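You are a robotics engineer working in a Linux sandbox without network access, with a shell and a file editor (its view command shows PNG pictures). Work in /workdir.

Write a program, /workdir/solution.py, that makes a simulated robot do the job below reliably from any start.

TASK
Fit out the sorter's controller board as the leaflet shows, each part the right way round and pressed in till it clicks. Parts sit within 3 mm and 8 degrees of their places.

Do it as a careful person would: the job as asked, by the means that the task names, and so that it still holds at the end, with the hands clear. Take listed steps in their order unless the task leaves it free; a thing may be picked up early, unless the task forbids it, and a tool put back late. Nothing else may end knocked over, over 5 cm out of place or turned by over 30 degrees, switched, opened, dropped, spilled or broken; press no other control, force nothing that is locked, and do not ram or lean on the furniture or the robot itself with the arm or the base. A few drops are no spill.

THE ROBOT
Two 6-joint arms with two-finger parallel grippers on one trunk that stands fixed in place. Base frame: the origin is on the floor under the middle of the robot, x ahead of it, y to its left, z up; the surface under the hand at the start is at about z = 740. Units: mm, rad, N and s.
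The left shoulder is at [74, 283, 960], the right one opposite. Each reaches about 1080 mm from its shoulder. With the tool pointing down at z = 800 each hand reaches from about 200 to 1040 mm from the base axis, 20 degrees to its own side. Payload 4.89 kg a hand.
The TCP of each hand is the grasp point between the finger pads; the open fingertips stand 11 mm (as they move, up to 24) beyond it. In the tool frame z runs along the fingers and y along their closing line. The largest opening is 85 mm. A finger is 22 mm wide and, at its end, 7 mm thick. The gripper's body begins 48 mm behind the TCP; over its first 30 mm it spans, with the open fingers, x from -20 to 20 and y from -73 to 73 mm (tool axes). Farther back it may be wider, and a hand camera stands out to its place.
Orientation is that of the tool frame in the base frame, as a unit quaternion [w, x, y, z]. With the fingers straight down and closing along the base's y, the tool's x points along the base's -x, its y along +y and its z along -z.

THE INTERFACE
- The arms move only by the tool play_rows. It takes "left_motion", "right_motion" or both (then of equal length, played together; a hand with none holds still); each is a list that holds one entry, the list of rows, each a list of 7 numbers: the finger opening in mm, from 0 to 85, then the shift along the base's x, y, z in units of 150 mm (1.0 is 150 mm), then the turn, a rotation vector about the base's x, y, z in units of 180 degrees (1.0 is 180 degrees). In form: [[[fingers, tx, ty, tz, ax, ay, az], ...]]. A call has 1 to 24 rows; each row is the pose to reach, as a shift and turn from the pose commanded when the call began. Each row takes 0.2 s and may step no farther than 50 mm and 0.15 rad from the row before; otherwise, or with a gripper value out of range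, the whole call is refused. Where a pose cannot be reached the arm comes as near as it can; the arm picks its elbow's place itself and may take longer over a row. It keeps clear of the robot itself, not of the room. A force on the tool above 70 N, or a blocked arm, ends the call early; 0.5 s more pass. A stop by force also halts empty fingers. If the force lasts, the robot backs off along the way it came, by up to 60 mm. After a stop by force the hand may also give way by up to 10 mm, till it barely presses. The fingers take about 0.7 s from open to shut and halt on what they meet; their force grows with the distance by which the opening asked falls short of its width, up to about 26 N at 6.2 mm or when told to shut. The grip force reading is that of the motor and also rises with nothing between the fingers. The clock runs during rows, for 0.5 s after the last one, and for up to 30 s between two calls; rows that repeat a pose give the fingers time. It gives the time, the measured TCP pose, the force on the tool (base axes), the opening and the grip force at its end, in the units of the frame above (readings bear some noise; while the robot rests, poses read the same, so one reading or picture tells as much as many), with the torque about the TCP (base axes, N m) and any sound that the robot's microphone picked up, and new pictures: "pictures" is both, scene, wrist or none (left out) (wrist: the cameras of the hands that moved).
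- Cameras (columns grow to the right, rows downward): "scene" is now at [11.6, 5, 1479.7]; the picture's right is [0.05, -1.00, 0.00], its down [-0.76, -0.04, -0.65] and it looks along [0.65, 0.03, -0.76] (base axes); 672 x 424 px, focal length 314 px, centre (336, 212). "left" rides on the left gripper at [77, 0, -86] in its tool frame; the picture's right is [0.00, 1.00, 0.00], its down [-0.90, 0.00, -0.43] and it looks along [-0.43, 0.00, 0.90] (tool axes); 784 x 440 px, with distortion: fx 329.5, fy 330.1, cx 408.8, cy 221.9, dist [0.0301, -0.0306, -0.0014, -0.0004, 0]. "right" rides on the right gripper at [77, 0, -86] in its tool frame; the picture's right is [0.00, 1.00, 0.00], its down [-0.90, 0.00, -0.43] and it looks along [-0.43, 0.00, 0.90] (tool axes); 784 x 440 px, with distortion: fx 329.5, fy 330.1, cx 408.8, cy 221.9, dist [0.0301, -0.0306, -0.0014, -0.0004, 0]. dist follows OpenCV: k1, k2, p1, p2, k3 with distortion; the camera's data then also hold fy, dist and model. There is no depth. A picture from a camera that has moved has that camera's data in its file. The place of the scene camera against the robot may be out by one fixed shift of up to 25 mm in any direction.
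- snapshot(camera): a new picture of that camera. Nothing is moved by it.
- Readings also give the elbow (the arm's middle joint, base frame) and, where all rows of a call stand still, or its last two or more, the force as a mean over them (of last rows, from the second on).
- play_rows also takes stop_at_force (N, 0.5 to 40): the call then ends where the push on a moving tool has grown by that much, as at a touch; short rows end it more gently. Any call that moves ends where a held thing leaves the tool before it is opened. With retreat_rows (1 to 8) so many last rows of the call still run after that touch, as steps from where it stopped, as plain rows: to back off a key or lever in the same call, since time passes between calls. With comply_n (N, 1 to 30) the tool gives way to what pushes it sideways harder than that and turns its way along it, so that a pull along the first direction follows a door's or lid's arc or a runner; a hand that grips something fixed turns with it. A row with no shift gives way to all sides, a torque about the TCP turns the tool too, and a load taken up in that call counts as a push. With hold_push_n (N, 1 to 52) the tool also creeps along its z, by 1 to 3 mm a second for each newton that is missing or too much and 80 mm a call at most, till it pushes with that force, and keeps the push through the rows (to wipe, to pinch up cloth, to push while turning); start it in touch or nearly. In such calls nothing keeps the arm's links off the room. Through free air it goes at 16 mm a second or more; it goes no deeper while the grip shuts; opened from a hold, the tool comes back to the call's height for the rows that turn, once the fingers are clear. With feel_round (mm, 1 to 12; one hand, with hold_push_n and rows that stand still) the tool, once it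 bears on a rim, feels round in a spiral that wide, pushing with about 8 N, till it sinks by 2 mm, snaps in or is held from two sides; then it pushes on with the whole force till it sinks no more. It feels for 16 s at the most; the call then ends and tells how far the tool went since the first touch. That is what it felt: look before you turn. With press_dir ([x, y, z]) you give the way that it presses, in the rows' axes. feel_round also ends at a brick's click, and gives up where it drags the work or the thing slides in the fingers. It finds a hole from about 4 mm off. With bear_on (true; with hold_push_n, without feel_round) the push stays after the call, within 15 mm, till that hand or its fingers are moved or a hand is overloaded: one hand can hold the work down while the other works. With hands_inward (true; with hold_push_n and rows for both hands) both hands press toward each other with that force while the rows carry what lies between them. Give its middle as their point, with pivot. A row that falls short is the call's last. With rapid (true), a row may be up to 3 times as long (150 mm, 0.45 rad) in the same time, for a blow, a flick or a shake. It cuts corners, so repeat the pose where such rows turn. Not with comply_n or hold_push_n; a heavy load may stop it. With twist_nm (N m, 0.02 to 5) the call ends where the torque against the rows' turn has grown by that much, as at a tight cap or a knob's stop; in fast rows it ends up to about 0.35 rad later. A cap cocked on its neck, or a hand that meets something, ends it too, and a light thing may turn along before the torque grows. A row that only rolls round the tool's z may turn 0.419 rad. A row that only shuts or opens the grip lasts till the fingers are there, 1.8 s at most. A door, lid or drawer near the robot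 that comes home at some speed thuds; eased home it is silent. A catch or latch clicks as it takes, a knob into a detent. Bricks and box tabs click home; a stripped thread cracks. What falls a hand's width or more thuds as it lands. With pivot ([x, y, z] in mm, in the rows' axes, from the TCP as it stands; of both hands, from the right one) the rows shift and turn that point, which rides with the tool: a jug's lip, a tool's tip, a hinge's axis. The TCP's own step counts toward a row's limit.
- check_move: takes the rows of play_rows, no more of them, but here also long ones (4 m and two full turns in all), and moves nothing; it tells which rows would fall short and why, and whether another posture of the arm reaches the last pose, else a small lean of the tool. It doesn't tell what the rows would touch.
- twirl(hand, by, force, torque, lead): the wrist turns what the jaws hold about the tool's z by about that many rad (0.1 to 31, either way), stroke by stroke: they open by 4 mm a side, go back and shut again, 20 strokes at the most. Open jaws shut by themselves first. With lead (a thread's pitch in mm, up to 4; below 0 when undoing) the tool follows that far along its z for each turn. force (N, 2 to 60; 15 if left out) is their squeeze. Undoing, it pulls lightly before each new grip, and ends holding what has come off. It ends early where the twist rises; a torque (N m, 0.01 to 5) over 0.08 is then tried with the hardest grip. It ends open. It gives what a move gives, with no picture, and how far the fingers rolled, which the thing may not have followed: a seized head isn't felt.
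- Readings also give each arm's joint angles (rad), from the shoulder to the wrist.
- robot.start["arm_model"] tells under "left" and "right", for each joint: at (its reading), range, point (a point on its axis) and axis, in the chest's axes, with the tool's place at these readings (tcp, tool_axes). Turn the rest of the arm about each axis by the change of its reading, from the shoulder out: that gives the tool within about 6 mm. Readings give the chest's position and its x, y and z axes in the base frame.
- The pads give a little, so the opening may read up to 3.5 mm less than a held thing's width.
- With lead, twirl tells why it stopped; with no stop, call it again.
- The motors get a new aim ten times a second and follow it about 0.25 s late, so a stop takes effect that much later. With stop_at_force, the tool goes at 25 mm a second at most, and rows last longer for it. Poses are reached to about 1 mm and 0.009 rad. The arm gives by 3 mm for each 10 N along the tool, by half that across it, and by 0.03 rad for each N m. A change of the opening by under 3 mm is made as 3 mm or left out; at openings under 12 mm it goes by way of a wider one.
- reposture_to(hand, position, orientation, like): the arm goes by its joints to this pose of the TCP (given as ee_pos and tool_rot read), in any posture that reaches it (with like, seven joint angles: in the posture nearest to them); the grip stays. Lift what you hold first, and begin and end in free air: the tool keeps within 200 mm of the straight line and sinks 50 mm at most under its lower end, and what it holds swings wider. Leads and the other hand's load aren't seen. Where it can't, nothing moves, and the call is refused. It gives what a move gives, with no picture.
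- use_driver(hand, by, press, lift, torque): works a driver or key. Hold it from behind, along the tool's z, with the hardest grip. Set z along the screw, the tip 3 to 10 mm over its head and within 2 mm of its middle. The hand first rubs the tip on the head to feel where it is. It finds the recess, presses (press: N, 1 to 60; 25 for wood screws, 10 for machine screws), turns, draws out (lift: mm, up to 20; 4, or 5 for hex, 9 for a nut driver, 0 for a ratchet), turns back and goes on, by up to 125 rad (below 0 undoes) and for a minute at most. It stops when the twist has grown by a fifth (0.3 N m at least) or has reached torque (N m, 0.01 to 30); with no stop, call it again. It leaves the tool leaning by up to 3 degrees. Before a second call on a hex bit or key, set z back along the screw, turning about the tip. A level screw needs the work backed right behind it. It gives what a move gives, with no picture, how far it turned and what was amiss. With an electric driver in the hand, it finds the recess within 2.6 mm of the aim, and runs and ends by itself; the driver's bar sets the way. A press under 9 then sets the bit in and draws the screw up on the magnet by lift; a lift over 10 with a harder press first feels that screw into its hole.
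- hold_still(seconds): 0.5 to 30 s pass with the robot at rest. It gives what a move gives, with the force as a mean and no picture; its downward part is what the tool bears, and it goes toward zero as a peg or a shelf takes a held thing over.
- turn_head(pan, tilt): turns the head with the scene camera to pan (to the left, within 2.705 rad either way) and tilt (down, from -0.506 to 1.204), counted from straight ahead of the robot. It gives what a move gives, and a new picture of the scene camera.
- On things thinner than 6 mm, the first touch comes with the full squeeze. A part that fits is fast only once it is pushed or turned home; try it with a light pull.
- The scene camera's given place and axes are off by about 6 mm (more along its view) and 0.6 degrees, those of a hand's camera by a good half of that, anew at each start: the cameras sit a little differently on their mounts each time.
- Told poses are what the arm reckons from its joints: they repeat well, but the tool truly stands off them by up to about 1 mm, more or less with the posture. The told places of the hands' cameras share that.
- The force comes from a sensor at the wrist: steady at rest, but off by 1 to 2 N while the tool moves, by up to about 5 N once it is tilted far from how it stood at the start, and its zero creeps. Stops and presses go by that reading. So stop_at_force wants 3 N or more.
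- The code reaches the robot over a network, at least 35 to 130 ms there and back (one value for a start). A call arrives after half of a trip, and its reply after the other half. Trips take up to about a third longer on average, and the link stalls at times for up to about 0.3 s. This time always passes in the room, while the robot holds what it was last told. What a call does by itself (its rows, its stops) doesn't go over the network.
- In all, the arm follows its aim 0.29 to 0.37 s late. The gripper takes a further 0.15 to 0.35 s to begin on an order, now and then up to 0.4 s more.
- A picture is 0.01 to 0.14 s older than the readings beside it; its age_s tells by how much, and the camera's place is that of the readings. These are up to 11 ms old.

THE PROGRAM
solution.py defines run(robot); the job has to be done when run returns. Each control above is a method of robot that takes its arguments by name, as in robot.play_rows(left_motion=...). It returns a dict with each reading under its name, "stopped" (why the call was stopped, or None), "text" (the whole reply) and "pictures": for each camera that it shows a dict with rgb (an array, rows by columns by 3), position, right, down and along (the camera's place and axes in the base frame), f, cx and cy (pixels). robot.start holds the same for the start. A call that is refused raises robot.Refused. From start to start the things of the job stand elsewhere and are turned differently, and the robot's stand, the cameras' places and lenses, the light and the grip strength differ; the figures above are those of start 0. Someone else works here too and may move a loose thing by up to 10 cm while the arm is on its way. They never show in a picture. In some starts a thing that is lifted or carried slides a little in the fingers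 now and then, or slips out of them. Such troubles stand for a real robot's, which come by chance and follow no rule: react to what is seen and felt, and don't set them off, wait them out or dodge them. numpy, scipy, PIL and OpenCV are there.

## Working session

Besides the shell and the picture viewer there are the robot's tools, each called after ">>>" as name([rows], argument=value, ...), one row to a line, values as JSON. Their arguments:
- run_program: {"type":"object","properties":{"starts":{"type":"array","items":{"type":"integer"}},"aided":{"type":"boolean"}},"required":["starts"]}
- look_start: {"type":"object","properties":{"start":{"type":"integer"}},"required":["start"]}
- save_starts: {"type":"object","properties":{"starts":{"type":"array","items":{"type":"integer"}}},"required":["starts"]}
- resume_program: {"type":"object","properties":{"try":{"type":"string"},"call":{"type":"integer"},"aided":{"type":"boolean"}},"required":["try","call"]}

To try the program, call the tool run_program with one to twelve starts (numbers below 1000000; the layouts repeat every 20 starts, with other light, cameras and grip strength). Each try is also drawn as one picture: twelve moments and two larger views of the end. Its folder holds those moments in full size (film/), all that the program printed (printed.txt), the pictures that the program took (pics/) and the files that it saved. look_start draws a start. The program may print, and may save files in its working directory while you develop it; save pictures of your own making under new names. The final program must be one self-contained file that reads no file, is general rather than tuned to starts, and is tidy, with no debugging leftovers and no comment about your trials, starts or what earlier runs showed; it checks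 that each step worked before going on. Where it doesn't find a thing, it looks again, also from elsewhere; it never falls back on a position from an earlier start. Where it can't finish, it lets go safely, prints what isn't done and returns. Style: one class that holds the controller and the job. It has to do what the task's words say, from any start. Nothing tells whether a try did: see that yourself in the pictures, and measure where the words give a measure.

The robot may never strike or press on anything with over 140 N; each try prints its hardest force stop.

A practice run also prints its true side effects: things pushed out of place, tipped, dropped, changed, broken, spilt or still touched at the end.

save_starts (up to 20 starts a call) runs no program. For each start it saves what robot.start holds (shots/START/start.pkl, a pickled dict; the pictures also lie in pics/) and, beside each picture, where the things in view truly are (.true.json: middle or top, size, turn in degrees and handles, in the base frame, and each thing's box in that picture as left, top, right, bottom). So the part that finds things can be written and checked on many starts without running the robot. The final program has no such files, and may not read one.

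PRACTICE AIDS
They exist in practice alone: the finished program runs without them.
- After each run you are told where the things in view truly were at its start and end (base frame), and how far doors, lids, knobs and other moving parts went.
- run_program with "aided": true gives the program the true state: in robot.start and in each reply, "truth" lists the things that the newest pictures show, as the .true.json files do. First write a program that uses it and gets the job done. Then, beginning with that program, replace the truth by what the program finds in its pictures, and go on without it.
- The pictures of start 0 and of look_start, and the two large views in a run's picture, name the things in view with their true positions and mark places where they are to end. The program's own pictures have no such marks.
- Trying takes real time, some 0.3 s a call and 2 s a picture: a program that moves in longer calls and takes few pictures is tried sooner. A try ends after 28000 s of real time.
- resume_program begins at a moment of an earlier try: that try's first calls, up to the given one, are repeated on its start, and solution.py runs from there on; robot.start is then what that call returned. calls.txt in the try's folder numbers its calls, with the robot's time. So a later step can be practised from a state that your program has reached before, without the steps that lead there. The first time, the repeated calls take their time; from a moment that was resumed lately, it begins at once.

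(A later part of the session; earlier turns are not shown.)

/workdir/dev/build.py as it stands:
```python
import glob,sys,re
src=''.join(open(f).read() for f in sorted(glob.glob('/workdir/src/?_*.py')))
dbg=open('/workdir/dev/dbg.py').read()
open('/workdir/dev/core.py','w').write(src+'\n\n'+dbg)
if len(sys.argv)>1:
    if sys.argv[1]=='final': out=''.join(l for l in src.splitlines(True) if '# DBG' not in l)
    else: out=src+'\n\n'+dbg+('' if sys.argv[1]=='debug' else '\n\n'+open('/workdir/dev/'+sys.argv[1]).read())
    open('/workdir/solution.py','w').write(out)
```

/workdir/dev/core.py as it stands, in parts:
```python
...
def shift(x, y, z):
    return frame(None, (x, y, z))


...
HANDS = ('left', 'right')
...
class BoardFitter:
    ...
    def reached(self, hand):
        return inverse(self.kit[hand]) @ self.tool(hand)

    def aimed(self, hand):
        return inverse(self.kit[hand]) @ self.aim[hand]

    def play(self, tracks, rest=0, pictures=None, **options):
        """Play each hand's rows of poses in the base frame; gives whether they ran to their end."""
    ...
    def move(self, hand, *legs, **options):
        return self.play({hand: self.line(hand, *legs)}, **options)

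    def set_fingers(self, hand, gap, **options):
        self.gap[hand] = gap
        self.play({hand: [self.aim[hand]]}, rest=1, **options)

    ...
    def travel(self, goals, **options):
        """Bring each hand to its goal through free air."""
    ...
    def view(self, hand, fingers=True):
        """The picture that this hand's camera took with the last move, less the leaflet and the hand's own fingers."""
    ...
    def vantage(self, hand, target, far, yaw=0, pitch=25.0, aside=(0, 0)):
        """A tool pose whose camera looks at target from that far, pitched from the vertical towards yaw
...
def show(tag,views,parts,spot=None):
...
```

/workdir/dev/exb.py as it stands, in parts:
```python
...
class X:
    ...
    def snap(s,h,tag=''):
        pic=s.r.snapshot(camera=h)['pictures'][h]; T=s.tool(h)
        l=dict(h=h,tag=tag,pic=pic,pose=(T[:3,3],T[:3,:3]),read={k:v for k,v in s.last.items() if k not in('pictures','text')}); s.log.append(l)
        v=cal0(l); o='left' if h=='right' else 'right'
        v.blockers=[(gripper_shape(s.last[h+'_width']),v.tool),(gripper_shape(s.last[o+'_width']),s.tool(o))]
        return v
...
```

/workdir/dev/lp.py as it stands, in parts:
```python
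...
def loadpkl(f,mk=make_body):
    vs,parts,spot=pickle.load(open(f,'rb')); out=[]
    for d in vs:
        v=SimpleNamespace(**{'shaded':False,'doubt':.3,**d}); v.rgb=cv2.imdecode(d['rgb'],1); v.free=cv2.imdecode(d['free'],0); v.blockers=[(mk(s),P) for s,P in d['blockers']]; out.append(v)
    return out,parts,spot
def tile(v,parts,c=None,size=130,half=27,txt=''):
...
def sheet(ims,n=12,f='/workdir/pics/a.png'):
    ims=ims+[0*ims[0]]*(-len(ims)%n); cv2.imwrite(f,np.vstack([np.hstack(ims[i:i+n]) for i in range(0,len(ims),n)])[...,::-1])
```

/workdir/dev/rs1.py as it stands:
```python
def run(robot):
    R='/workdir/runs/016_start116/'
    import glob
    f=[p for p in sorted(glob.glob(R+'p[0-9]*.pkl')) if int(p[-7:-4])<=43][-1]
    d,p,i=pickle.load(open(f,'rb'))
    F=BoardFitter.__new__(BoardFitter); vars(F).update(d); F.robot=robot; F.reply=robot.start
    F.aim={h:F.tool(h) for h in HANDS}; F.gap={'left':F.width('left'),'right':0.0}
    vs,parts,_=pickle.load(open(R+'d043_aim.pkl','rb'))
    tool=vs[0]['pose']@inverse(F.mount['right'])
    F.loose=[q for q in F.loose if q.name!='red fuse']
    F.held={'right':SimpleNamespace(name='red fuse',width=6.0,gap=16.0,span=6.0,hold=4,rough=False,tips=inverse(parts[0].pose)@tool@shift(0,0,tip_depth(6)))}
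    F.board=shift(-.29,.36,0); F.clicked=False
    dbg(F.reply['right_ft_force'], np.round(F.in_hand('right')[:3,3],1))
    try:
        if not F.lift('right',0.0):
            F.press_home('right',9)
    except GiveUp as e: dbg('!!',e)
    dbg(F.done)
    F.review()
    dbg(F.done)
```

View /workdir/runs/017_start116/film.png

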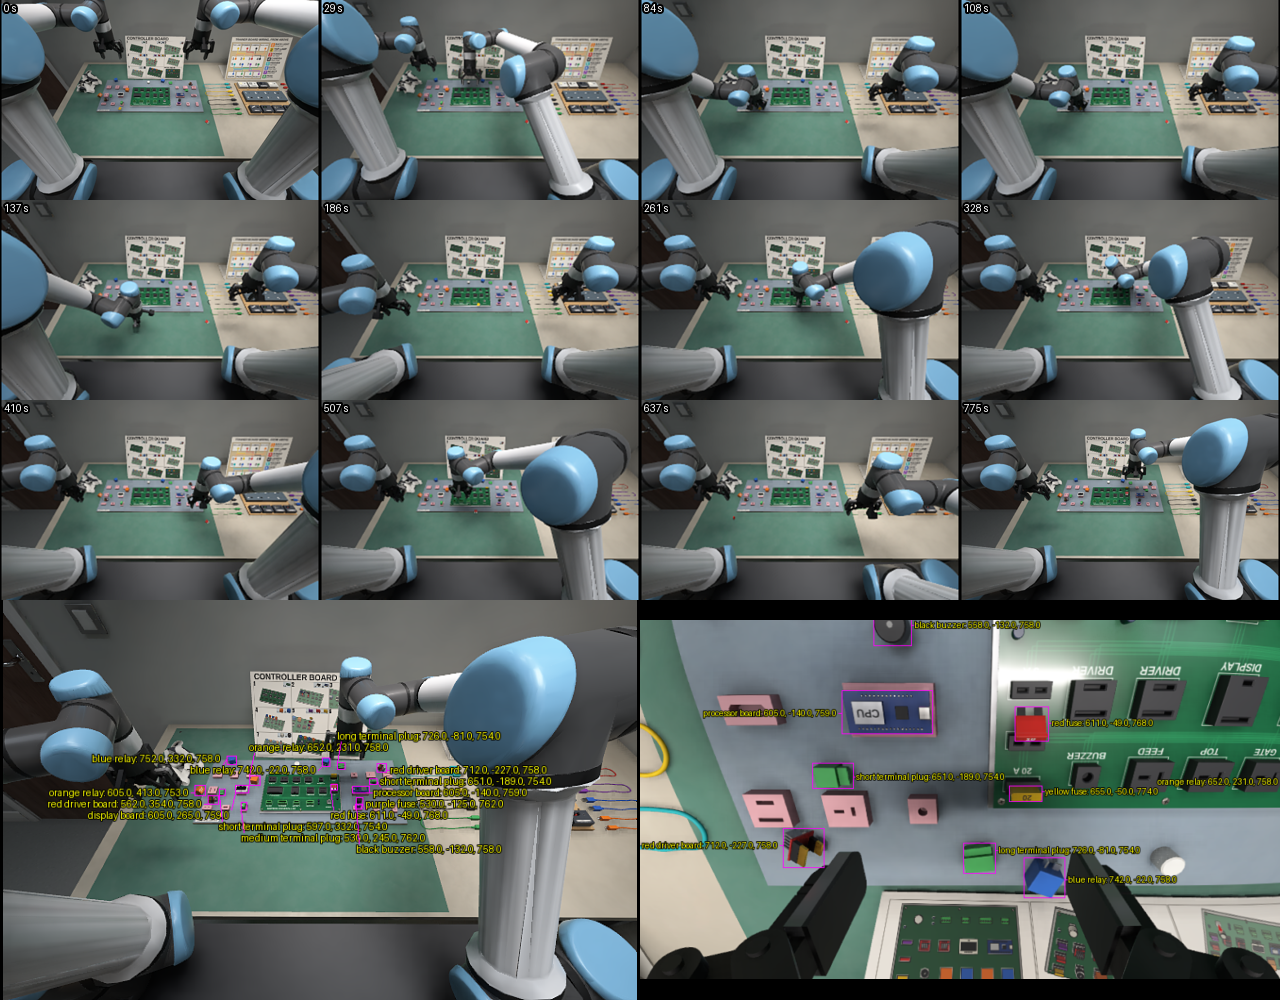

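```bash
cd /workdir && tail -17 runs/017_start116/calls.txt; ls runs/017_start116/film; cd dev; OMP_NUM_THREADS=1 python - <<'E'
from lp import *
vs,_,_=loadpkl('../runs/017_start116/d001_rev.pkl')
sheet([tile(v,[],np.array([110,22,22.]),400,35) for v in vs[3:]],3)
E
```

```text
247 740.1 s play_rows
248 741.6 s play_rows
249 743.1 s play_rows
250 745.1 s play_rows
251 746.7 s play_rows
252 748.2 s play_rows
253 750.0 s play_rows
254 755.1 s play_rows
255 756.6 s play_rows
256 760.1 s play_rows
257 762.7 s play_rows
258 764.2 s play_rows
259 765.8 s play_rows
260 768.7 s play_rows
261 772.0 s play_rows
262 773.6 s play_rows
263 775.1 s play_rows
00_0s.png
01_29s.png
02_84s.png
03_108s.png
04_137s.png
05_186s.png
06_261s.png
07_328s.png
08_410s.png
09_507s.png
10_637s.png
11_775s.png
```

View /workdir/pics/a.png

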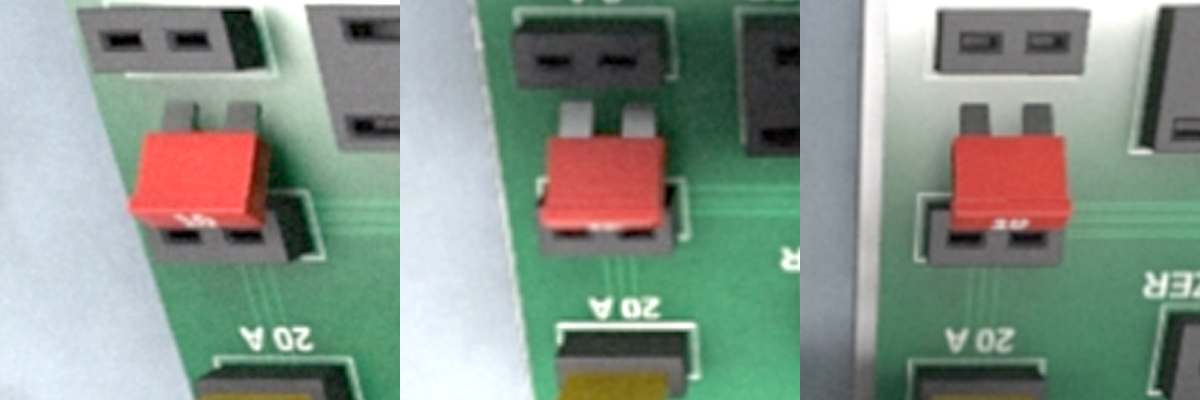

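```bash
cd /workdir && python - <<'E'
s=open('dev/rs1.py').read()
i=s.index("    try:")
s=s[:i]+'''    def snap(tag):
        F.play({h:[F.aim[h]] for h in HANDS},rest=1,pictures='wrist')
        show(tag,[F.view('left',False),F.view('right',False)],[],np.array([110,28,25.])); dbg(tag,F.reply['right_ft_force'],np.round(F.reached('right')[:3,3],1))
    cam=F.vantage('left',np.array([110,28,25.]),200,yaw=-40,pitch=60)
    F.travel({'left':shift(-10,-60,0)@cam}); snap('a')
    F.move('right',(shift(0,0,12)@F.aimed('right'),4),rest=1); snap('b')
    F.move('right',(shift(0,0,-12)@F.aimed('right'),4),stop_at_force=40); snap('c')
    F.held={}; F.set_fingers('right',12.5); snap('d')
    F.move('right',(shift(0,0,40)@F.aimed('right'),15)); snap('e')
'''
open('dev/rs2.py','w').write(s)
E
python dev/build.py rs2.py
```

```text
(no output)
```

>>> resume_program(try="016_start116", call=247, aided=true)

```text
start 116: the program ran to its end; ended at 755 s after 10 calls; force stops 0; side effects: none; picture: runs/018_start116/film.png
truly, at the start (base frame, mm): blue relay middle [752.0, 332.0, 758.0], turned 19.0 degrees; orange relay middle [605.0, 413.0, 753.0], turned -15.0 degrees; blue relay middle [742.0, -22.0, 758.0], turned 67.0 degrees; orange relay middle [652.0, 231.0, 758.0], turned -10.0 degrees; yellow fuse middle [495.0, 250.0, 750.0], turned 169.0 degrees; red fuse middle [406.0, -288.0, 742.0], turned 140.0 degrees; purple fuse middle [530.0, -125.0, 762.0], turned -90.0 degrees; red driver board middle [562.0, 354.0, 758.0], turned 26.0 degrees; red driver board middle [712.0, -227.0, 758.0], turned -22.0 degrees; processor board middle [605.0, -140.0, 760.0], turned -90.0 degrees; display board middle [605.0, 265.0, 759.0], turned -90.0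 degrees; short terminal plug middle [597.0, 333.0, 754.0], turned 98.0 degrees; long terminal plug middle [726.0, -80.0, 754.0], turned 98.0 degrees; short terminal plug middle [651.0, -189.0, 754.0], turned -1.0 degrees; medium terminal plug middle [530.0, 245.0, 762.0], turned 0.0 degrees; black buzzer middle [558.0, -132.0, 758.0], turned -143.0 degrees
truly, at the end (base frame, mm): blue relay middle [752.0, 332.0, 758.0], turned 19.0 degrees; blue relay middle [742.0, -22.0, 758.0], turned 67.0 degrees; orange relay middle [652.0, 231.0, 758.0], turned -10.0 degrees; yellow fuse middle [656.0, -50.0, 774.0], turned -90.0 degrees; red fuse middle [624.0, -53.0, 780.0], turned 90.0 degrees; purple fuse middle [530.0, -125.0, 762.0], turned -90.0 degrees; red driver board middle [712.0, -227.0, 758.0], turned -22.0 degrees; processor board middle [605.0, -140.0, 759.0], turned -90.0 degrees; long terminal plug middle [726.0, -81.0, 754.0], turned 98.0 degrees; short terminal plug middle [651.0, -189.0, 754.0], turned -1.0 degrees; black buzzer middle [558.0, -132.0, 758.0], turned -143.0 degrees; white knob middle [729.0, 83.0, 756.0], turned -103.0 degrees; controller board middle [595.0, 60.0, 764.0], turned -90.0 degrees; controller kit board middle [620.0, 60.0, 749.0], turned -90.0 degrees; controller leaflet middle [876.0, 34.0, 873.0], turned -92.0 degrees; yellow lead middle [633.0, -399.0, 743.0]
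```

```bash
cd /workdir && cat runs/018_start116/log.txt | grep -v "^      " | cut -c1-200; cd dev; OMP_NUM_THREADS=1 python - <<'E'
from lp import *
ims=[]
for g in sorted(glob.glob('../runs/018_start116/d*.pkl')):
    vs,_,_=loadpkl(g); ims.append(tile(vs[0],[],np.array([110,28,30.]),270,28,g[-9:-4]))
sheet(ims,5)
E
```

```text
[1.6, -0.2, 0.9] [111.1  29.5  27.1]
a [0.9, 1.4, -0.5] [117.5  30.1  56.5]
b [-0.9, 1.4, -11.2] [116.9  30.2  64.4]
c [0.2, -1.0, 5.0] [117.5  30.2  58.3]
d [1.7, -0.5, -0.2] [117.5  30.2  58.3]
e [1.4, -0.4, -0.4] [117.5  30.4  96.4]
```

View /workdir/pics/a.png

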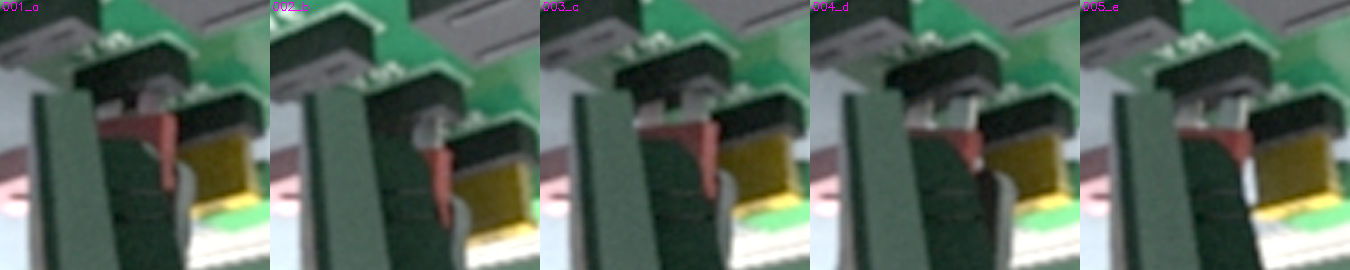

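```bash
cd /workdir && python dev/build.py final && awk 'length>120 {print FILENAME": "FNR": "length}' solution.py | wc -l; cat src/a_geo.py
```

```text
16
"""Fits out the sorter's controller board.

The hand cameras are calibrated on the board itself. Each part is then found by fitting its
model to the pictures, picked up, passed to the other hand if it lies on its side, measured
once more in the fingers and pressed into its socket till it clicks.

Lengths are in mm. The kit's frame has its origin on the mat under the board's middle, x to
the right and y away from the reader. A part's frame has its origin where it meets its socket.
"""
import contextlib
import functools
import itertools
import math
from types import SimpleNamespace

import cv2
import numpy as np
from scipy.optimize import least_squares
from scipy.spatial import ConvexHull
from scipy.spatial.transform import Rotation


def changed(record, **values):
    return SimpleNamespace(**{**vars(record), **values})


# ---------------------------------------------------------------- poses

def frame(rot=None, at=(0, 0, 0)):
    """A 4 x 4 pose."""
    pose = np.eye(4)
    if rot is not None:
        pose[:3, :3] = rot
    pose[:3, 3] = at
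    return pose


def shift(x, y, z):
    return frame(None, (x, y, z))


def turn(axis, degrees):
    i, j = {'x': (1, 2), 'y': (2, 0), 'z': (0, 1)}[axis]
    pose, c, s = np.eye(4), math.cos(math.radians(degrees)), math.sin(math.radians(degrees))
    pose[[i, i, j, j], [i, j, i, j]] = c, -s, s, c
    return pose


def inverse(pose):
    return frame(pose[:3, :3].T, -pose[:3, :3].T @ pose[:3, 3])


def apply(pose, points):
    return np.asarray(points, float) @ pose[:3, :3].T + pose[:3, 3]


def nudge(steps):
    """The pose for a step of three shifts and a rotation vector, or the poses for many."""
    steps = np.asarray(steps, float)
    poses = np.tile(np.eye(4), (*steps.shape[:-1], 1, 1))
    poses[..., :3, :3] = Rotation.from_rotvec(steps[..., 3:]).as_matrix()
    poses[..., :3, 3] = steps[..., :3]
    return poses


def step_of(pose):
    return np.r_[pose[:3, 3], Rotation.from_matrix(pose[:3, :3]).as_rotvec()]


def unit(v):
    return v / (np.linalg.norm(v, axis=-1, keepdims=True) + 1e-12)


def apart(a, b):
    """How many millimetres and degrees lie between two poses."""
    step = step_of(inverse(a) @ b)
    return np.linalg.norm(step[:3]), math.degrees(np.linalg.norm(step[3:]))


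def swing(a, b):
    """The rotation vector that takes direction a to direction b by the shortest way."""
    normal = np.cross(a, b)
    return unit(normal) * math.atan2(np.linalg.norm(normal), np.dot(a, b))


# ---------------------------------------------------------------- solids

def prism(outline, z0, z1, colour):
    return np.array(outline, float), z0, z1, colour


def box(x, y, dx, dy, z0, z1, colour=None):
    signs = ((-1, -1), (1, -1), (1, 1), (-1, 1))
    return prism([(x + a * dx / 2, y + b * dy / 2) for a, b in signs], z0, z1, colour)


def rod(x, y, diameter, z0, z1, colour=None, sides=12):
    a = np.arange(sides) * 2 * math.pi / sides
    return prism(np.c_[x + diameter / 2 * np.cos(a), y + diameter / 2 * np.sin(a)], z0, z1, colour)


def keyed(x, y, dx, dy, cut, z0, z1, colour):
    """A box whose two front corners are cut off."""
    a, b = dx / 2, dy / 2
    outline = [(-a, cut - b), (cut - a, -b), (a - cut, -b), (a, cut - b), (a, b), (-a, b)]
    return prism(np.add(outline, (x, y)), z0, z1, colour)


def placed(solids, pose):
    """These solids at a pose that leaves them upright."""
    return [(outline @ pose[:2, :2].T + pose[:2, 3], z0 + pose[2, 3], z1 + pose[2, 3], colour)
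            for outline, z0, z1, colour in solids]


def corners_of(solid):
    outline, z0, z1, _ = solid
    return np.vstack([np.c_[outline, np.full(len(outline), z)] for z in (z0, z1)])


def make_body(solids):
    """A union of upright convex prisms, each given by its planes: the sides, the bottom and the top."""
    normals, offsets, first = [], [], []
    for outline, z0, z1, _ in solids:
        sides = unit((np.roll(outline, -1, 0) - outline)[:, ::-1] * (1, -1))
        first.append(len(normals))
        normals += [(*side, 0) for side in sides] + [(0, 0, -1), (0, 0, 1)]
        offsets += [*(sides * outline).sum(1), -z0, z1]
    corners = np.vstack([corners_of(solid) for solid in solids])
    low, high = corners.min(0), corners.max(0)
    return SimpleNamespace(solids=solids, normals=np.array(normals), offsets=np.array(offsets), first=first,
                           corners=corners, low=low, high=high, middle=(low + high) / 2)


def block_of(body):
    return box(*body.middle[:2], *(body.high - body.low)[:2], body.low[2], body.high[2])


def make_shape(solids, pitch):
    """A body with points along its edges at about that pitch."""
    shape, ends, faces, smooth = make_body(solids), [], [], []
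    for solid, base in zip(solids, shape.first):
        low, high = np.split(corners_of(solid), 2)
        n = len(low)
        for i in range(n):
            j = (i + 1) % n
            ends += [(high[i], high[j]), (low[i], low[j]), (low[j], high[j])]
            faces += [(base + i, base + n + 1), (base + i, base + n), (base + i, base + j)]
            smooth += [False, False, n > 8]
    ends = np.array(ends)
    span = ends[:, 1] - ends[:, 0]
    length = np.linalg.norm(span, axis=1)
    count = np.where(length < 0.3, 0, np.maximum(1, np.round(length / pitch))).astype(int)
    edge = np.repeat(np.arange(len(count)), count)
    along = np.concatenate([(np.arange(n) + 0.5) / n for n in count if n])
    points, sides = ends[edge, 0] + along[:, None] * span[edge], shape.normals[np.array(faces)[edge]]
    bare = (distance(shape, points + 0.04 * sides[:, 0] - 0.1 * sides[:, 1]) > 0) \
        | (distance(shape, points + 0.04 * sides[:, 1] - 0.1 * sides[:, 0]) > 0)
    edge = edge[bare]
    shape.points, shape.sides, shape.tangents = points[bare], sides[bare], unit(span[edge])
    shape.lengths, shape.smooth = length[edge] / count[edge], np.array(smooth)[edge]
    return shape


def skin(body, pitch):
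    """Points spread over a body's surface at about that pitch, with their normals, areas and colours."""
    def spread(length):
        count = max(1, round(length / pitch))
        return (np.arange(count) + 0.5) / count

    rows = []
    for (outline, z0, z1, colour), base in zip(body.solids, body.first):
        n, low, size = len(outline), outline.min(0), np.ptp(outline, axis=0)
        every = max(1, round(pitch / np.linalg.norm(outline[1] - outline[0]))) if n > 8 else 1
        for i in range(0, n, every):
            a, span = outline[i], outline[(i + 1) % n] - outline[i]
            cells = list(itertools.product(spread(np.linalg.norm(span)), spread(z1 - z0)))
            area = every * np.linalg.norm(span) * (z1 - z0) / len(cells)
            rows += [((*(a + s * span), z0 + t * (z1 - z0)), body.normals[base + i], area, colour) for s, t in cells]
        cells = low + size * np.array(list(itertools.product(*map(spread, size))))
        within = cells[(cells @ body.normals[base:base + n, :2].T < body.offsets[base:base + n]).all(1)]
        rows += [((*cell, z), (0, 0, way), size.prod() / len(cells), colour)
                 for cell in within for z, way in ((z0, -1), (z1, 1))]
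    points, normals, areas, colours = map(np.array, zip(*rows))
    bare = (distance(body, points + 0.05 * normals) > 0) & (areas > 0.1 * pitch ** 2)
    return points[bare], normals[bare], areas[bare], colours[bare]


def distance(shape, points):
    """About how far points lie outside a shape; negative inside."""
    heights = points @ shape.normals.T - shape.offsets
    return np.maximum.reduceat(heights, shape.first, axis=-1).min(-1)


def cast(shape, starts, ends):
    """How far (0 to 1) along each segment a shape is met; inf where it isn't."""
    a = (np.atleast_2d(starts) @ shape.normals.T - shape.offsets).astype(np.float32)
    b = (np.atleast_2d(ends) @ shape.normals.T - shape.offsets).astype(np.float32)
    with np.errstate(divide='ignore', invalid='ignore'):
        t = a / (a - b)
    enter = np.maximum.reduceat(np.where(a > 0, np.where(b > 0, np.float32(2), t), np.float32(0)), shape.first, axis=1)
    leave = np.minimum.reduceat(np.where(b > 0, t, np.float32(1)), shape.first, axis=1)
    return np.where(enter < np.minimum(leave, 1), enter, np.inf).min(1)


def visible(shape, eye):
    """Indices of the shape's edge points that show from eye."""
    facing = np.einsum('nkj,nj->nk', shape.sides, unit(eye - shape.points)) > 0.02
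    index = np.flatnonzero(np.where(shape.smooth, facing[:, 0] != facing[:, 1], facing.any(1)))
    lift = np.where(facing[index, :, None], 0.06, -0.03) * shape.sides[index]
    return index[np.isinf(cast(shape, shape.points[index] + lift.sum(1), eye))]


# ---------------------------------------------------------------- pictures

def blurred(image, sigma):
    return cv2.GaussianBlur(image.astype(np.float32), (0, 0), sigma)


def make_view(picture):
    """A picture with its lens, its camera's pose (right, down, along) and the things known to be in the way."""
    u, _, v = np.linalg.svd(np.array([picture[k] for k in ('right', 'down', 'along')], float).T)
    rgb = np.ascontiguousarray(picture['rgb'], np.uint8)
    return SimpleNamespace(rgb=rgb, free=np.ones(rgb.shape[:2], np.uint8), pose=frame(u @ v, picture['position']),
                           focal=np.array([picture['f'], picture.get('fy', picture['f'])]),
                           centre=np.array([picture['cx'], picture['cy']]) - 0.5,
                           lens=np.array(picture.get('dist', np.zeros(5)), float),
                           tint=np.zeros(2), shaded=False, doubt=0.3, blockers=[])


def past(view, blockers):
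    """The same view with these bodies, each at its pose, in the way as well."""
    return changed(view, blockers=view.blockers + blockers)


def pixels(view, local):
    """Pixels of points given in the camera's axes."""
    depth = np.maximum(local[..., 2], 1.0)
    x, y = local[..., 0] / depth, local[..., 1] / depth
    r = np.minimum(x * x + y * y, 2.4)
    k1, k2, p1, p2, k3 = view.lens.astype(local.dtype)
    gain = 1 + r * (k1 + r * (k2 + r * k3))
    u = x * gain + 2 * p1 * x * y + p2 * (r + 2 * x * x)
    v = y * gain + 2 * p2 * x * y + p1 * (r + 2 * y * y)
    return (np.stack([u, v], -1) * view.focal + view.centre).astype(local.dtype)


def project(view, points):
    return pixels(view, apply(inverse(view.pose), points))


def sample(view, points):
    """The colours at a grid of points, and which of the points the picture shows."""
    local = apply(inverse(view.pose), points).astype(np.float32)
    uv = pixels(view, local)
    shown = (cv2.remap(view.free, uv, None, cv2.INTER_NEAREST) > 0) \
        & (np.hypot(local[..., 0], local[..., 1]) < 1.5 * local[..., 2])
    return cv2.remap(view.rgb, uv, None, cv2.INTER_CUBIC, borderMode=cv2.BORDER_REPLICATE), shown


def blank(view, solids, pose):
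    """Leave out of a picture all that these solids cover."""
    for solid in solids:
        corners = apply(inverse(view.pose) @ pose, corners_of(solid))
        local = np.vstack([share * corners[:, None] + (1 - share) * corners for share in np.linspace(0, 0.5, 12)])
        local = local[np.hypot(local[..., 0], local[..., 1]) < 2.2 * local[..., 2]]
        if len(local):
            cv2.fillConvexPoly(view.free, cv2.convexHull(np.round(pixels(view, local)).astype(np.int32)), 0)


def shows(view, points, margin=3):
    """Which points lie within the picture and behind nothing known."""
    uv = project(view, points)
    shown = ((uv > margin) & (uv < np.array(view.rgb.shape[1::-1]) - 1 - margin)).all(-1)
    u, v = np.round(uv[shown]).astype(int).T
    shown[shown] = view.free[v, u] > 0
    for shape, pose in view.blockers:
        back = inverse(pose)
        shown[shown] = np.isinf(cast(shape, apply(back, points[shown]), apply(back, view.pose[:3, 3])))
    return shown


def find_edges(view, points, tangents, reach):
    """Search across a model's edges for the picture's.

    Gives for each point the pixels that it moves across its edge per millimetre in x, y and z,
    the pixels that it is off, and a weight."""
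    uv = project(view, points)
    low = np.maximum(uv.min(0) - reach - 6, 0).astype(int)
    high = (uv.max(0) + reach + 7).astype(int)
    smooth = blurred(view.rgb[low[1]:high[1], low[0]:high[0]], 0.7)
    normal = unit((project(view, points + 0.1 * tangents) - uv)[:, ::-1] * (1, -1))
    lever = np.stack([((project(view, points + 0.01 * axis) - uv) * normal).sum(1) / 0.01 for axis in np.eye(3)], 1)
    offsets = np.arange(-reach - 0.5, reach + 0.6, 0.5)
    grid = (uv[:, None] - low + offsets[None, :, None] * normal[:, None]).astype(np.float32)
    gx, gy = (cv2.remap(cv2.Scharr(smooth, cv2.CV_32F, 1 - k, k) / 32, grid, None, cv2.INTER_LINEAR) for k in (0, 1))
    nx, ny = normal[:, 0, None, None], normal[:, 1, None, None]
    across = np.linalg.norm(gx * nx + gy * ny, axis=2)
    power = np.maximum(across - 0.7 * np.linalg.norm(gy * nx - gx * ny, axis=2), 0)[:, 1:-1]
    left, mid, right = across[:, :-2], across[:, 1:-1], across[:, 2:]
    power = np.where((mid >= left) & (mid > right), power, 0)
    best = (power / (power + 12) * np.exp(-0.5 * (offsets[1:-1] / (0.6 * reach)) ** 2)).argmax(1)
    left, mid, right, power = (a[np.arange(len(uv)), best] for a in (left, mid, right, power))
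    fine = np.clip(0.25 * (left - right) / np.minimum(left - 2 * mid + right, -1e-3), -0.5, 0.5)
    return lever, offsets[best + 1] + fine, np.clip((power - 2) / 8, 0, 1)


def fit_edges(shape, pose, views, reaches, slack):
    """Move a shape till its edges lie on those of the pictures.

    slack tells how far it is likely to be off, along and about its own axes. Gives the pose, the share of
    edges found, and how far from that pose each view, whose own place is in some doubt, sees it."""
    first, centred, drifts = pose, shift(*shape.middle), np.zeros((len(views), 3))
    prior = np.diag(np.r_[slack, np.repeat([view.doubt for view in views], 3)] ** -2.0)
    for reach in reaches:
        rows = [np.zeros((1, len(prior) + 2))]
        for view, drift, which in zip(views, drifts, np.eye(len(views))):
            seen = shift(*drift) @ pose
            index = visible(shape, apply(inverse(seen), view.pose[:3, 3]))
            index = index[shows(view, apply(seen, shape.points[index]), reach + 2)]
            if len(index):
                points, tangents = shape.points[index], shape.tangents[index] @ pose[:3, :3].T
                lever, gap, weight = find_edges(view, apply(seen, points), tangents, reach)
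                own = lever @ pose[:3, :3]
                rows.append(np.c_[own, np.cross(points - shape.middle, own), np.kron(which, lever), gap, weight])
        rows = np.vstack(rows)
        slope, gap, weight, step = rows[:, :-2], rows[:, -2], rows[:, -1], np.zeros(len(prior))
        moved = np.r_[step_of(inverse(first @ centred) @ pose @ centred), drifts.ravel()]
        for width in (1, 0.5, 0.3, 0.3, 0.3):
            trusted = slope.T * (0.3 * weight / (1 + ((gap - slope @ step) / (width * reach)) ** 2) ** 2)
            step = np.linalg.solve(trusted @ slope + prior, trusted @ gap - prior @ moved)
        pose, drifts = pose @ centred @ nudge(step[:6]) @ inverse(centred), drifts + step[6:].reshape(-1, 3)
    return pose, float((weight * np.exp(-0.5 * (gap - slope @ step) ** 2)).mean()), drifts
```

```bash
cd /workdir && sed -n '1,320p;372,452p' src/d_parts.py
```

```text
# ---------------------------------------------------------------- finding the parts

# Each colour's hue in degrees, and the saturation at which it begins.
HUES = {'red': (32, 0.36), 'orange': (61, 0.3), 'brass': (76, 0.27), 'yellow': (83, 0.25), 'green': (165, 0.31),
        'blue': (242, 0.3), 'navy': (251, 0.27), 'purple': (314, 0.2)}
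COLOURS = [*HUES, 'white', 'black', 'hole', 'steel', 'print']
MAT_TONE = (-0.067, -0.1)
SLANTS, EDGE_WORTH, KNOWN_WORTH = 8, 4.0, 0.25
WHITE, STEEL = (SLANTS + COLOURS.index(colour) for colour in ('white', 'steel'))
LIKELY, SURE = 0.25, 0.55
REGION = np.array([600, 380])
SIGHTLINES = unit(np.array([v for v in itertools.product(range(-5, 6), repeat=3) if np.abs(v).max() == 5], np.float32))


def tones(rgb, tint):
    """Red against green, yellow against blue, and brightness, on a scale that shadows don't stretch."""
    r, g, b = np.moveaxis(np.log(rgb.astype(np.float32) + 10), -1, 0)
    return (r - g) / 2 ** 0.5 - float(tint[0]), (r + g - 2 * b) / 6 ** 0.5 - float(tint[1]), (r + g + b) / 3


def measure_tint(views):
    """A camera's colour cast, from how the bare mat looks in its pictures."""
    grid = plane_points((330, 110), 4) + (0, 25, 0)
    bare = distance(make_body([PLATE] + HOLDER_SOLIDS), grid + (0, 0, 5)) > 10
    seen = np.vstack([rgb[shown & bare] for rgb, shown in (sample(view, grid) for view in views)])
    return np.median(tones(seen, MAT_TONE)[:2], axis=1)


def likeness(tone, usual, colour, shaded):
    """From -1 to 1, how much each pixel looks like that colour; usual gives a layer's level on the ground.

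    Between the fingers, shade and glare leave less to go by. The green board is as dark as a black part."""
    a, b, light = tone[0], tone[1], tone[2] - usual(tone[2])
    if colour in HUES:
        hue, least = math.radians(HUES[colour][0]), HUES[colour][1] * (0.45 if shaded and colour != 'green' else 1)
        along, across = a * math.cos(hue) + b * math.sin(hue), b * math.cos(hue) - a * math.sin(hue)
        doubt = np.clip(-light - 0.4, 0, 0.6)
        return np.clip(np.minimum((along - least) / 0.08, (0.08 + 0.15 * along - abs(across)) / 0.05), doubt - 1, 1)
    vivid = np.hypot(a, b)
    if colour in ('white', 'steel') and shaded:
        return np.clip((0.16 - vivid) / 0.05, -1, 0.7)
    if colour == 'white':
        return np.clip(np.minimum((light - 0.12) / 0.12, (0.15 - np.hypot(a - 0.01, b - 0.04)) / 0.04), -1, 1)
    if colour == 'steel':
        unlike_mat = (np.hypot(a - MAT_TONE[0], b - MAT_TONE[1]) - 0.09) / 0.08
        stands_out = np.clip(np.maximum(np.maximum(light - 0.2, -light - 0.3) / 0.15, unlike_mat), -0.15, 0.7)
        return np.clip(np.minimum(stands_out, (0.16 - vivid) / 0.05), -1, 1)
    dark = (-light - 0.55) / 0.2
    if colour == 'black':
        on_green = dark + usual(light + np.clip(-1.5 * a - 0.1, 0, 0.8)) / 0.2
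        dark = np.maximum(np.minimum(dark, (0.3 - vivid) / 0.08), np.minimum(on_green, (0.14 - vivid) / 0.05))
    return np.clip(dark, -1, 1)


def make_ground(fitted, board):
    """The kit with the parts at these places fitted, and how high it stands at the least: for a part's body,
    which may lie under an overhang, and for its pins, which may also be in a holder or a socket."""
    def heights(solids):
        tops = np.full(2 * REGION[::-1] + 1, TABLE, np.float32)
        for outline, _, top, _ in sorted(solids, key=lambda solid: solid[2]):
            cv2.fillConvexPoly(tops, np.round(outline + REGION).astype(np.int32), top)
        return cv2.erode(tops, np.ones((3, 3), np.uint8))

    parts = [solid for name, x, y in fitted for solid in placed(SOLIDS[name], shift(x, y, SOCKET_TOP))
             if solid[1] >= SOCKET_TOP]
    cores = [box(x, y, *np.minimum(footprint(name), np.ptp(SOLIDS[name][0][0], axis=0)),
                 0, SOCKET_TOP + SOLIDS[name][0][2]) for name, x, y in fitted]
    closed = [MAT] + placed([PLATE, BOARD_SOLIDS[0]] + CAPACITORS, board)
    hollow, cores = HOLDER_SOLIDS + placed(BOARD_SOLIDS[1:], board), placed(cores, board)
    return SimpleNamespace(solids=closed + hollow + placed(parts, board),
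                           heights=heights(closed + hollow + cores), bare=heights(closed + cores))


def height_at(heights, points, origin):
    """The heights under a grid of points, on a map with a cell for each millimetre from origin on."""
    cells = (points[..., :2] - origin).astype(np.float32)
    return cv2.remap(heights, cells, None, cv2.INTER_NEAREST, borderMode=cv2.BORDER_REPLICATE)


def headroom(shape, poses, ground, pins=True):
    """How far a part at each of these poses is above what bears it."""
    own = np.vstack([shape.corners, shape.points[::4]])
    own = own[pins | (own[:, 2] >= 0)]
    points = own @ poses[:, :3, :3].transpose(0, 2, 1) + poses[:, None, :3, 3]
    under = np.where(own[:, 2] < 0, height_at(ground.bare, points, -REGION), height_at(ground.heights, points, -REGION))
    return (points[..., 2] - under).min(1)


def is_round(name):
    return name in ('knob', 'buzzer')


def is_keyed(name):
    return not is_round(name) and 'fuse' not in name


@functools.lru_cache(maxsize=None)
def rests(name):
    """The directions, in a part's own axes, that point up when it lies or stands still on a flat top."""
    shape, found = SHAPES[name], [np.array([0, 0, 1.0])]
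    planes = ConvexHull(shape.corners - shape.middle).equations
    for *normal, offset in planes:
        up = -np.array(normal)
        if is_round(name):
            up = np.array([0, math.hypot(*up[:2]), up[2]])
        steady = (planes[:, :3] @ (-offset * np.array(normal)) + planes[:, 3]).max() < 0.15
        if steady and max(up @ known for known in found) < 0.95:
            found.append(up)
    return np.array(found)


@functools.lru_cache(maxsize=None)
def model_of(name):
    """A part's surface and edge points, and how much each of them shows along each line of sight."""
    pitch = 3.0 if np.ptp(SHAPES[name].corners) > 28 else 2.4
    shape = make_shape(SOLIDS[name], pitch)
    points, normals, areas, colours = skin(shape, pitch)
    if 'relay' in name:
        colours[(normals[:, 2] > 0) & (np.abs(points[:, :2]) < (9, 6)).all(1)] = 'print'
    weights = np.zeros((len(SIGHTLINES), len(points) + len(shape.points)), np.float32)
    for row, line in zip(weights, SIGHTLINES):
        eye = shape.middle + 200 * line
        index = np.flatnonzero(normals @ line > -0.12)
        index = index[np.isinf(cast(shape, points[index] + 0.05 * normals[index], eye + 40 * normals[index]))]
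        row[index] = areas[index]
        index = visible(shape, eye)
        row[len(points) + index] = EDGE_WORTH * shape.lengths[index] * np.linalg.norm(np.cross(shape.tangents[index], line), axis=1)
    every = np.vstack([points, shape.points])
    return SimpleNamespace(points=np.c_[every, np.ones(len(every))].T.astype(np.float32), weights=weights,
                           normals=normals.T.astype(np.float32), tangents=shape.tangents.T.astype(np.float32),
                           layers=np.array([SLANTS + COLOURS.index(colour) for colour in colours], np.float32))


def make_patch(view, target, half=46.0):
    """The piece of a picture around target, as a camera aimed straight at it would show it.

    Its layers tell where there are edges of each slant and where there is each colour, blurred and sharp.
    A colour counts for little where a known thing has it."""
    def usual(layer):
        return float(np.median(layer[shown])) if shown.any() else 0.0

    eye = view.pose[:3, 3]
    far = float(np.linalg.norm(target - eye))
    pose = frame(Rotation.from_rotvec(swing(view.pose[:3, 2], target - eye)).as_matrix() @ view.pose[:3, :3], eye)
    grain = max(far / view.focal[0], 0.5)
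    grid = apply(pose, plane_points([round(half / grain) * grain] * 2, grain) + (0, 0, far))
    rgb, shown = sample(view, grid)
    depth, known = np.where(shown, np.float32(1e4), np.float32(0)), np.full(shown.shape, -1)
    for body, place in view.blockers:
        back, colour = inverse(place), body.solids[0][3]
        share = cast(body, apply(back, eye), apply(back, 1.5 * grid[::2, ::2].reshape(-1, 3) - 0.5 * eye))
        share = share.reshape(grid[::2, ::2].shape[:2]).repeat(2, 0).repeat(2, 1)[:len(grid), :len(grid)]
        known[1.5 * far * share < depth] = COLOURS.index(colour) if colour in COLOURS else -1
        depth = np.minimum(depth, 1.5 * far * share)
    tone = tones(blurred(rgb, 0.5), view.tint)
    smooth = blurred(np.dstack(tone) * (1.2, 1.2, 1.0), 0.6)
    gx, gy = (cv2.Scharr(smooth, cv2.CV_32F, 1 - k, k) / 32 for k in (0, 1))
    slopes = [np.linalg.norm(gy * math.cos(a) - gx * math.sin(a), axis=2) for a in np.arange(SLANTS) * math.pi / SLANTS]
    edges = [np.maximum(slopes[k] - slopes[k - SLANTS // 2] - 0.008, 0) for k in range(SLANTS)]
    edges = [edge / (edge + 0.04) for edge in edges]
    colours = [np.minimum(likeness(tone, usual, colour, view.shaded), np.where(known == k, KNOWN_WORTH, 1))
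               for k, colour in enumerate(COLOURS[:-1])]
    colours.append(np.clip(3 * blurred(np.max(edges, axis=0), 1.2 / grain) - 0.4, -1, 1))
    layers = [np.vstack([blurred(cv2.dilate(edge, np.ones((size, size), np.uint8)), sigma) - 0.3 for edge in edges]
                        + [blurred(colour, sigma) for colour in colours])
              for size, sigma in ((3, 1.0 / grain), (1, 0.5))]
    return SimpleNamespace(view=view, back=inverse(pose), focal=far / grain, size=len(grid), layers=layers,
                           depth=depth.astype(np.float32), worth=min(1.0, 180 / far))


def rate(name, poses, patches, sharp):
    """How well the pictures bear out a part at each of these poses, the most that they could,
    and the most that they could with nothing in the way. White looks grey unless it faces up."""
    model, scores, most, whole = model_of(name), 0, 0, 0
    count, layers = len(model.layers), model.layers
    if WHITE in layers:
        layers = np.where((layers == WHITE) & (poses[:, 2, :3] @ model.normals < 0.6), np.float32(STEEL), layers)
    best = np.where(np.arange(model.points.shape[1]) < count, np.float32(1), np.float32(0.4))
    for patch in patches:
        local = (patch.back @ poses)[:, :3].astype(np.float32)
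        line = -unit(np.einsum('nji,nj->ni', local[:, :, :3], local @ np.float32([*SHAPES[name].middle, 1])))
        weights = model.weights[(line @ SIGHTLINES.T).argmax(1)]
        weights[:, :count] *= np.maximum(line @ model.normals, 0)
        whole += patch.worth * (weights @ best)
        x, y, z = (local[:, k] @ model.points for k in range(3))
        u, v = (np.clip(a * np.float32(patch.focal) / z + (patch.size - 1) / 2, 0, patch.size - 1) for a in (x, y))
        weights *= cv2.remap(patch.depth, u, v, cv2.INTER_NEAREST) > z - 2.5
        slant = np.arctan2(local[:, 1, :3] @ model.tangents, local[:, 0, :3] @ model.tangents)
        v[:, :count] += patch.size * layers
        v[:, count:] += patch.size * (np.rint(slant * (SLANTS / math.pi)).astype(np.int16) % SLANTS)
        scores += patch.worth * np.einsum('nm,nm->n', weights, cv2.remap(patch.layers[sharp], u, v, cv2.INTER_LINEAR))
        most += patch.worth * (weights @ best)
    return scores, most, whole


def settle(name, seeds, judge, spread, rounds=9, keep=32):
    """Improve the best seeds by random steps about the part's middle, dropping the worse ones as it goes.

    spread is the first steps' size along and about the part's axes. Gives the poses that are left, best first."""
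    rng, centred = np.random.default_rng(0), shift(*SHAPES[name].middle)
    poses, scores = seeds, judge(seeds, False)
    for k in range(rounds):
        chosen = []
        for i in np.argsort(-scores)[:600]:
            if all(np.trace(poses[i, :3, :3].T @ poses[j, :3, :3]) < 2.9 for j in chosen):
                chosen.append(i)
                if len(chosen) >= max(3, keep * 0.7 ** k):
                    break
        poses, sharp = poses[chosen], k >= rounds - 4
        steps = rng.normal(size=(len(poses), 24 + 6 * k, 6)) * spread * 0.8 ** k
        steps = np.concatenate([steps, -steps], 1)
        tried = judge((poses[:, None] @ centred @ nudge(steps.reshape(-1, 6)).reshape(len(poses), -1, 4, 4)
                       @ inverse(centred)).reshape(-1, 4, 4), sharp).reshape(len(poses), -1)
        best = np.take_along_axis(steps, np.argsort(-tried)[:, :6, None], 1)
        poses = poses @ centred @ nudge(best.mean(1)) @ inverse(centred)
        scores = judge(poses, sharp)
    order = np.argsort(-scores)
    return poses[order], scores[order]


def resting_poses(name, spot, ground):
    """Poses in which a part could lie about that spot."""
    shape = SHAPES[name]
    tilts = [nudge([0, 0, 0, *(swing(up, (0, 0, 1)) if up[2] > -0.99 else (math.pi, 0, 0))]) for up in rests(name)]
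    lying = np.array([turn('z', yaw) @ tilt @ shift(*-shape.middle) for tilt in tilts for yaw in range(0, 360, 15)])
    poses = np.vstack([shift(spot[0] + x, spot[1] + y, 0) @ lying
                       for x, y in itertools.product(range(-10, 11, 5), repeat=2) if math.hypot(x, y) < 12])
    poses[:, 2, 3] -= headroom(shape, poses, ground)
    held = [shift(x, y, HOLDER_TOP) @ turn('z', turned + flip) for kind, x, y, turned in HOLDERS for flip in (0, 180)
            if kind in name and math.dist((x, y), spot[:2]) < 20]
    return np.vstack([poses, *(pose[None] for pose in held)])


def look_alikes(name, pose):
    """The poses in which a part's main block fills about the same room."""
    core = shift(*corners_of(SOLIDS[name][0]).mean(0))
    return np.array([pose @ core @ frame(rot) @ inverse(core) for rot in Rotation.create_group('O').as_matrix()])


def judged(name, pose, patches, slack, hidden=0.3):
    """A part at about that pose, brought onto the pictures' edges, with how well they bear it out.

    Up to the share given as hidden may be out of sight without counting against it."""
    pose, share, drifts = fit_edges(SHAPES[name], pose, [patch.view for patch in patches], (2, 1.5, 1.5), slack)
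    score, most, whole = (value[0] for value in rate(name, pose[None], patches, True))
    sight = min(1, most / whole / (1 - hidden))
    return SimpleNamespace(name=name, pose=pose, drifts=drifts, sight=sight,
                           score=score / sum(patch.worth for patch in patches),
                           quality=sight * math.sqrt(max(score, 0) / (most + 1) * share))


def evidence(part):
    return part.score * part.quality


def middle_of(part):
    return apply(part.pose, SHAPES[part.name].middle)


def on_board(part):
    return bool((np.abs(middle_of(part)[:2]) < (134, 84)).all())


def overlap(a, b):
    """Whether two parts would lie well within each other, or one squarely on the other."""
    if math.dist(middle_of(a)[:2], middle_of(b)[:2]) > 55:
        return False
    for p, q in ((a, b), (b, a)):
        shape, back = SHAPES[p.name], inverse(p.pose)
        plumb = apply(back, middle_of(q) + np.outer(np.arange(-30, 31), (0, 0, 1)))
        within = distance(shape, apply(back @ q.pose, SHAPES[q.name].points)) < -0.7
        if within.mean() > 0.08 or distance(shape, plumb).min() < 2:
            return True
    return False


def find_lying(name, spot, patches, ground):
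    """The part as it best fits the pictures of a spot on the table, or None if it is clearly not there."""
    def judge(poses, sharp):
        room = headroom(SHAPES[name], poses, ground)
        lean = np.arccos(np.clip((poses[:, 2, :3] @ rests(name).T).max(1), -1, 1))
        scores, most, _ = rate(name, poses, patches, sharp)
        unlikely = np.clip(-room - 1, 0, 15) + np.clip(room - 1.2, 0, 2) + np.minimum(lean / 0.17, 1)
        return scores - 0.03 * most * unlikely

    def refined(poses):
        poses, _ = settle(name, poses, judge, np.repeat([0.8, 0.07], 3), 6, 16)
        pose = poses[0] @ turn('z', 180 * ('fuse' in name and poses[0, 2, 1] + 0.5 * poses[0, :2, 0].sum() < 0))
        return judged(name, pose, patches, np.repeat([1.0, 0.05], 3))

    seeds = resting_poses(name, spot, ground)
    scores, most, _ = rate(name, seeds, patches[:3], False)
    if scores.max() < 0.1 * most.mean():
        return None
    seeds, spread = seeds[np.argsort(-scores)], np.repeat([2.2, 0.17], 3)
    if is_round(name):
        groups = [settle(name, seeds[abs(seeds[:, 2, 2] - up) < 0.5], judge, spread, 7, 12)[0] for up in (1, 0, -1)]
        groups.append(np.array([groups[1][0] @ flip for flip in look_alikes(name, np.eye(4)) if flip[2, 2] < -0.5]))
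    else:
        poses, _ = settle(name, seeds[:600], judge, spread, 7, 40)
        groups = [np.vstack([poses, look_alikes(name, poses[0])])]
    part = max(map(refined, groups), key=evidence)
    misplaced = any(kind not in name and math.dist(part.pose[:3, 3], (x, y, HOLDER_TOP)) < 4.5
                    for kind, x, y, _ in HOLDERS) and part.pose[2, 2] > 0.98
    sunk = -headroom(SHAPES[name], part.pose[None], ground)[0]
    if misplaced or headroom(SHAPES[name], part.pose[None], ground, pins=part.quality < SURE)[0] < -5:
        return None
    return changed(part, pose=shift(0, 0, sunk * (0 < sunk < 2.5)) @ part.pose)


def ways_held(name, guess, tool):
    """The guess, and the other ways round in which a part could be between the fingers just as well."""
    ways = np.array(sorted(look_alikes(name, guess), key=lambda way: apart(way, guess)[1]))
    widths = np.ptp(tool[:3, 1] @ ways[:, :3, :3] @ corners_of(SOLIDS[name][0]).T, axis=1)
    upright, by_top = ways[1:, :3, 2] @ guess[:3, 2] > 0.7, guess[:3, 2] @ tool[:3, 2] < -0.5
    return ways[np.r_[True, (abs(widths[1:] - widths[0]) < 1.5) & np.where(upright, is_keyed(name), not by_top)]]


        weight = shown * np.minimum(1, 300 / np.linalg.norm(grid - view.pose[:3, 3], axis=2)) ** 3
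        total, count = total + weight * np.clip(np.max(likes, axis=0), 0, 1), count + weight
    return grid, total / count


def spots_of(sign, views, centre, half, ground):
    """Where, within half of centre, the pictures agree on such a sign; the clearest first."""
    colours, height, size = sign
    grid, agreed = colour_map(colours, height, views, centre, half, ground)
    peak = blurred(agreed, size / 2) - blurred(agreed, size * 1.3)
    tops = (peak > 0.05) & (peak == cv2.dilate(peak, np.ones((11, 11), np.uint8))) \
        & (np.abs(grid[..., :2] - centre[:2]) < half).all(2)
    return grid[tops][np.argsort(-peak[tops])]


def patches_at(spot, views, ground, count=4):
    """Patches of a spot from the nearest few views that show it."""
    near = {}
    for solid in ground.solids:
        if np.linalg.norm(solid[0].mean(0) - spot[:2]) < 60 + np.ptp(solid[0], axis=0).max() / 2:
            near.setdefault({'board': 'green', 'steel': 'black'}.get(solid[3], solid[3]), []).append(solid)
    bodies = [(make_body([(*solid[:3], colour) for solid in solids]), np.eye(4)) for colour, solids in near.items()]
    around = spot + 12 * np.vstack([np.eye(3), -np.eye(3)])
    views = sorted((view for view in views if shows(view, around).sum() > 4),
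                   key=lambda view: np.linalg.norm(view.pose[:3, 3] - spot))
    return [make_patch(past(view, bodies), spot) for view in views[:count]]


def identify(names, spot, views, ground):
    """Of these parts, the one that best fits the pictures of a spot, if any does."""
    patches = patches_at(spot, views, ground)
    fits = [find_lying(name, spot, patches, ground) for name in dict.fromkeys(names) if len(patches) > 1]
    return [part for part in sorted(filter(None, fits), key=lambda part: part.score)[-1:] if part.quality > LIKELY]


def distinct(parts):
    """These parts, less those that a likelier one leaves no room for; the likeliest first."""
    kept = []
    for part in sorted(parts, key=evidence, reverse=True):
        if not any(overlap(part, other) for other in kept):
            kept.append(part)
    return sorted(kept, key=lambda part: -part.quality)


def find_parts(wanted, views, centre, half, tries, ground):
    """All that looks like one of the wanted parts within half of centre."""
    found = []
    for sign in dict.fromkeys(map(sign_of, wanted)):
        names, seen = [name for name in wanted if sign_of(name) == sign], []
        for spot in spots_of(sign, views, centre, half, ground)[:tries + len(names)]:
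            sure = [middle_of(part)[:2] for part in seen if part.quality > SURE]
            if len(sure) < len(names) and all(math.dist(spot[:2], other) > 11 for other in sure):
                seen += identify(names, spot, views, ground)
        found += seen
    return distinct(found)


def comb(name, views, centre, half, ground):
    """Try a part at every spot within half of centre that is not bare, for where its colour does not show."""
    grid, odd = colour_map((), 7, views, centre, half, ground)
    spots = grid[10:-10:9, 10:-10:9][cv2.dilate(blurred(odd, 2), np.ones((9, 9), np.uint8))[10:-10:9, 10:-10:9] > 0.25]
    spots[:, 2] = np.minimum(spots[:, 2], BOARD_TOP + 7) + 2
    return distinct([part for spot in spots for part in identify([name], spot, views, ground)])


def find_leads(part, views):
    """Points on the thin things, such as leads, that lie on the table around a part."""
    grid = plane_points((80, 80), 1) + (*np.round(middle_of(part)[:2]), TABLE + LEAD / 2)
    marks, count = 0, 0
    for view in views:
        view = changed(view, free=view.free.copy())
        blank(view, [block_of(SHAPES[part.name])], part.pose)
        rgb, shown = sample(view, grid)
        shown = cv2.erode(np.uint8(shown), np.ones((3, 3), np.uint8))
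        tone, under = (np.dstack([*tones(image, view.tint), shown]) for image in (rgb, cv2.medianBlur(rgb, 15)))
        around = np.array([np.roll(under, step, (0, 1)) for step in itertools.product((-14, 0, 14), repeat=2)])
        a, b, light, hidden = np.moveaxis(tone - around, -1, 0)
        marks = marks + shown * ((np.hypot(a, b) > 0.15) | (light < -0.5) | (hidden > 0)).all(0)
        count = count + shown
    beside = distance(make_body([MAT]), grid * (1, 1, 0)) > 6
    return grid[cv2.medianBlur(np.uint8(beside & (2 * marks > count)), 3) > 0]
```

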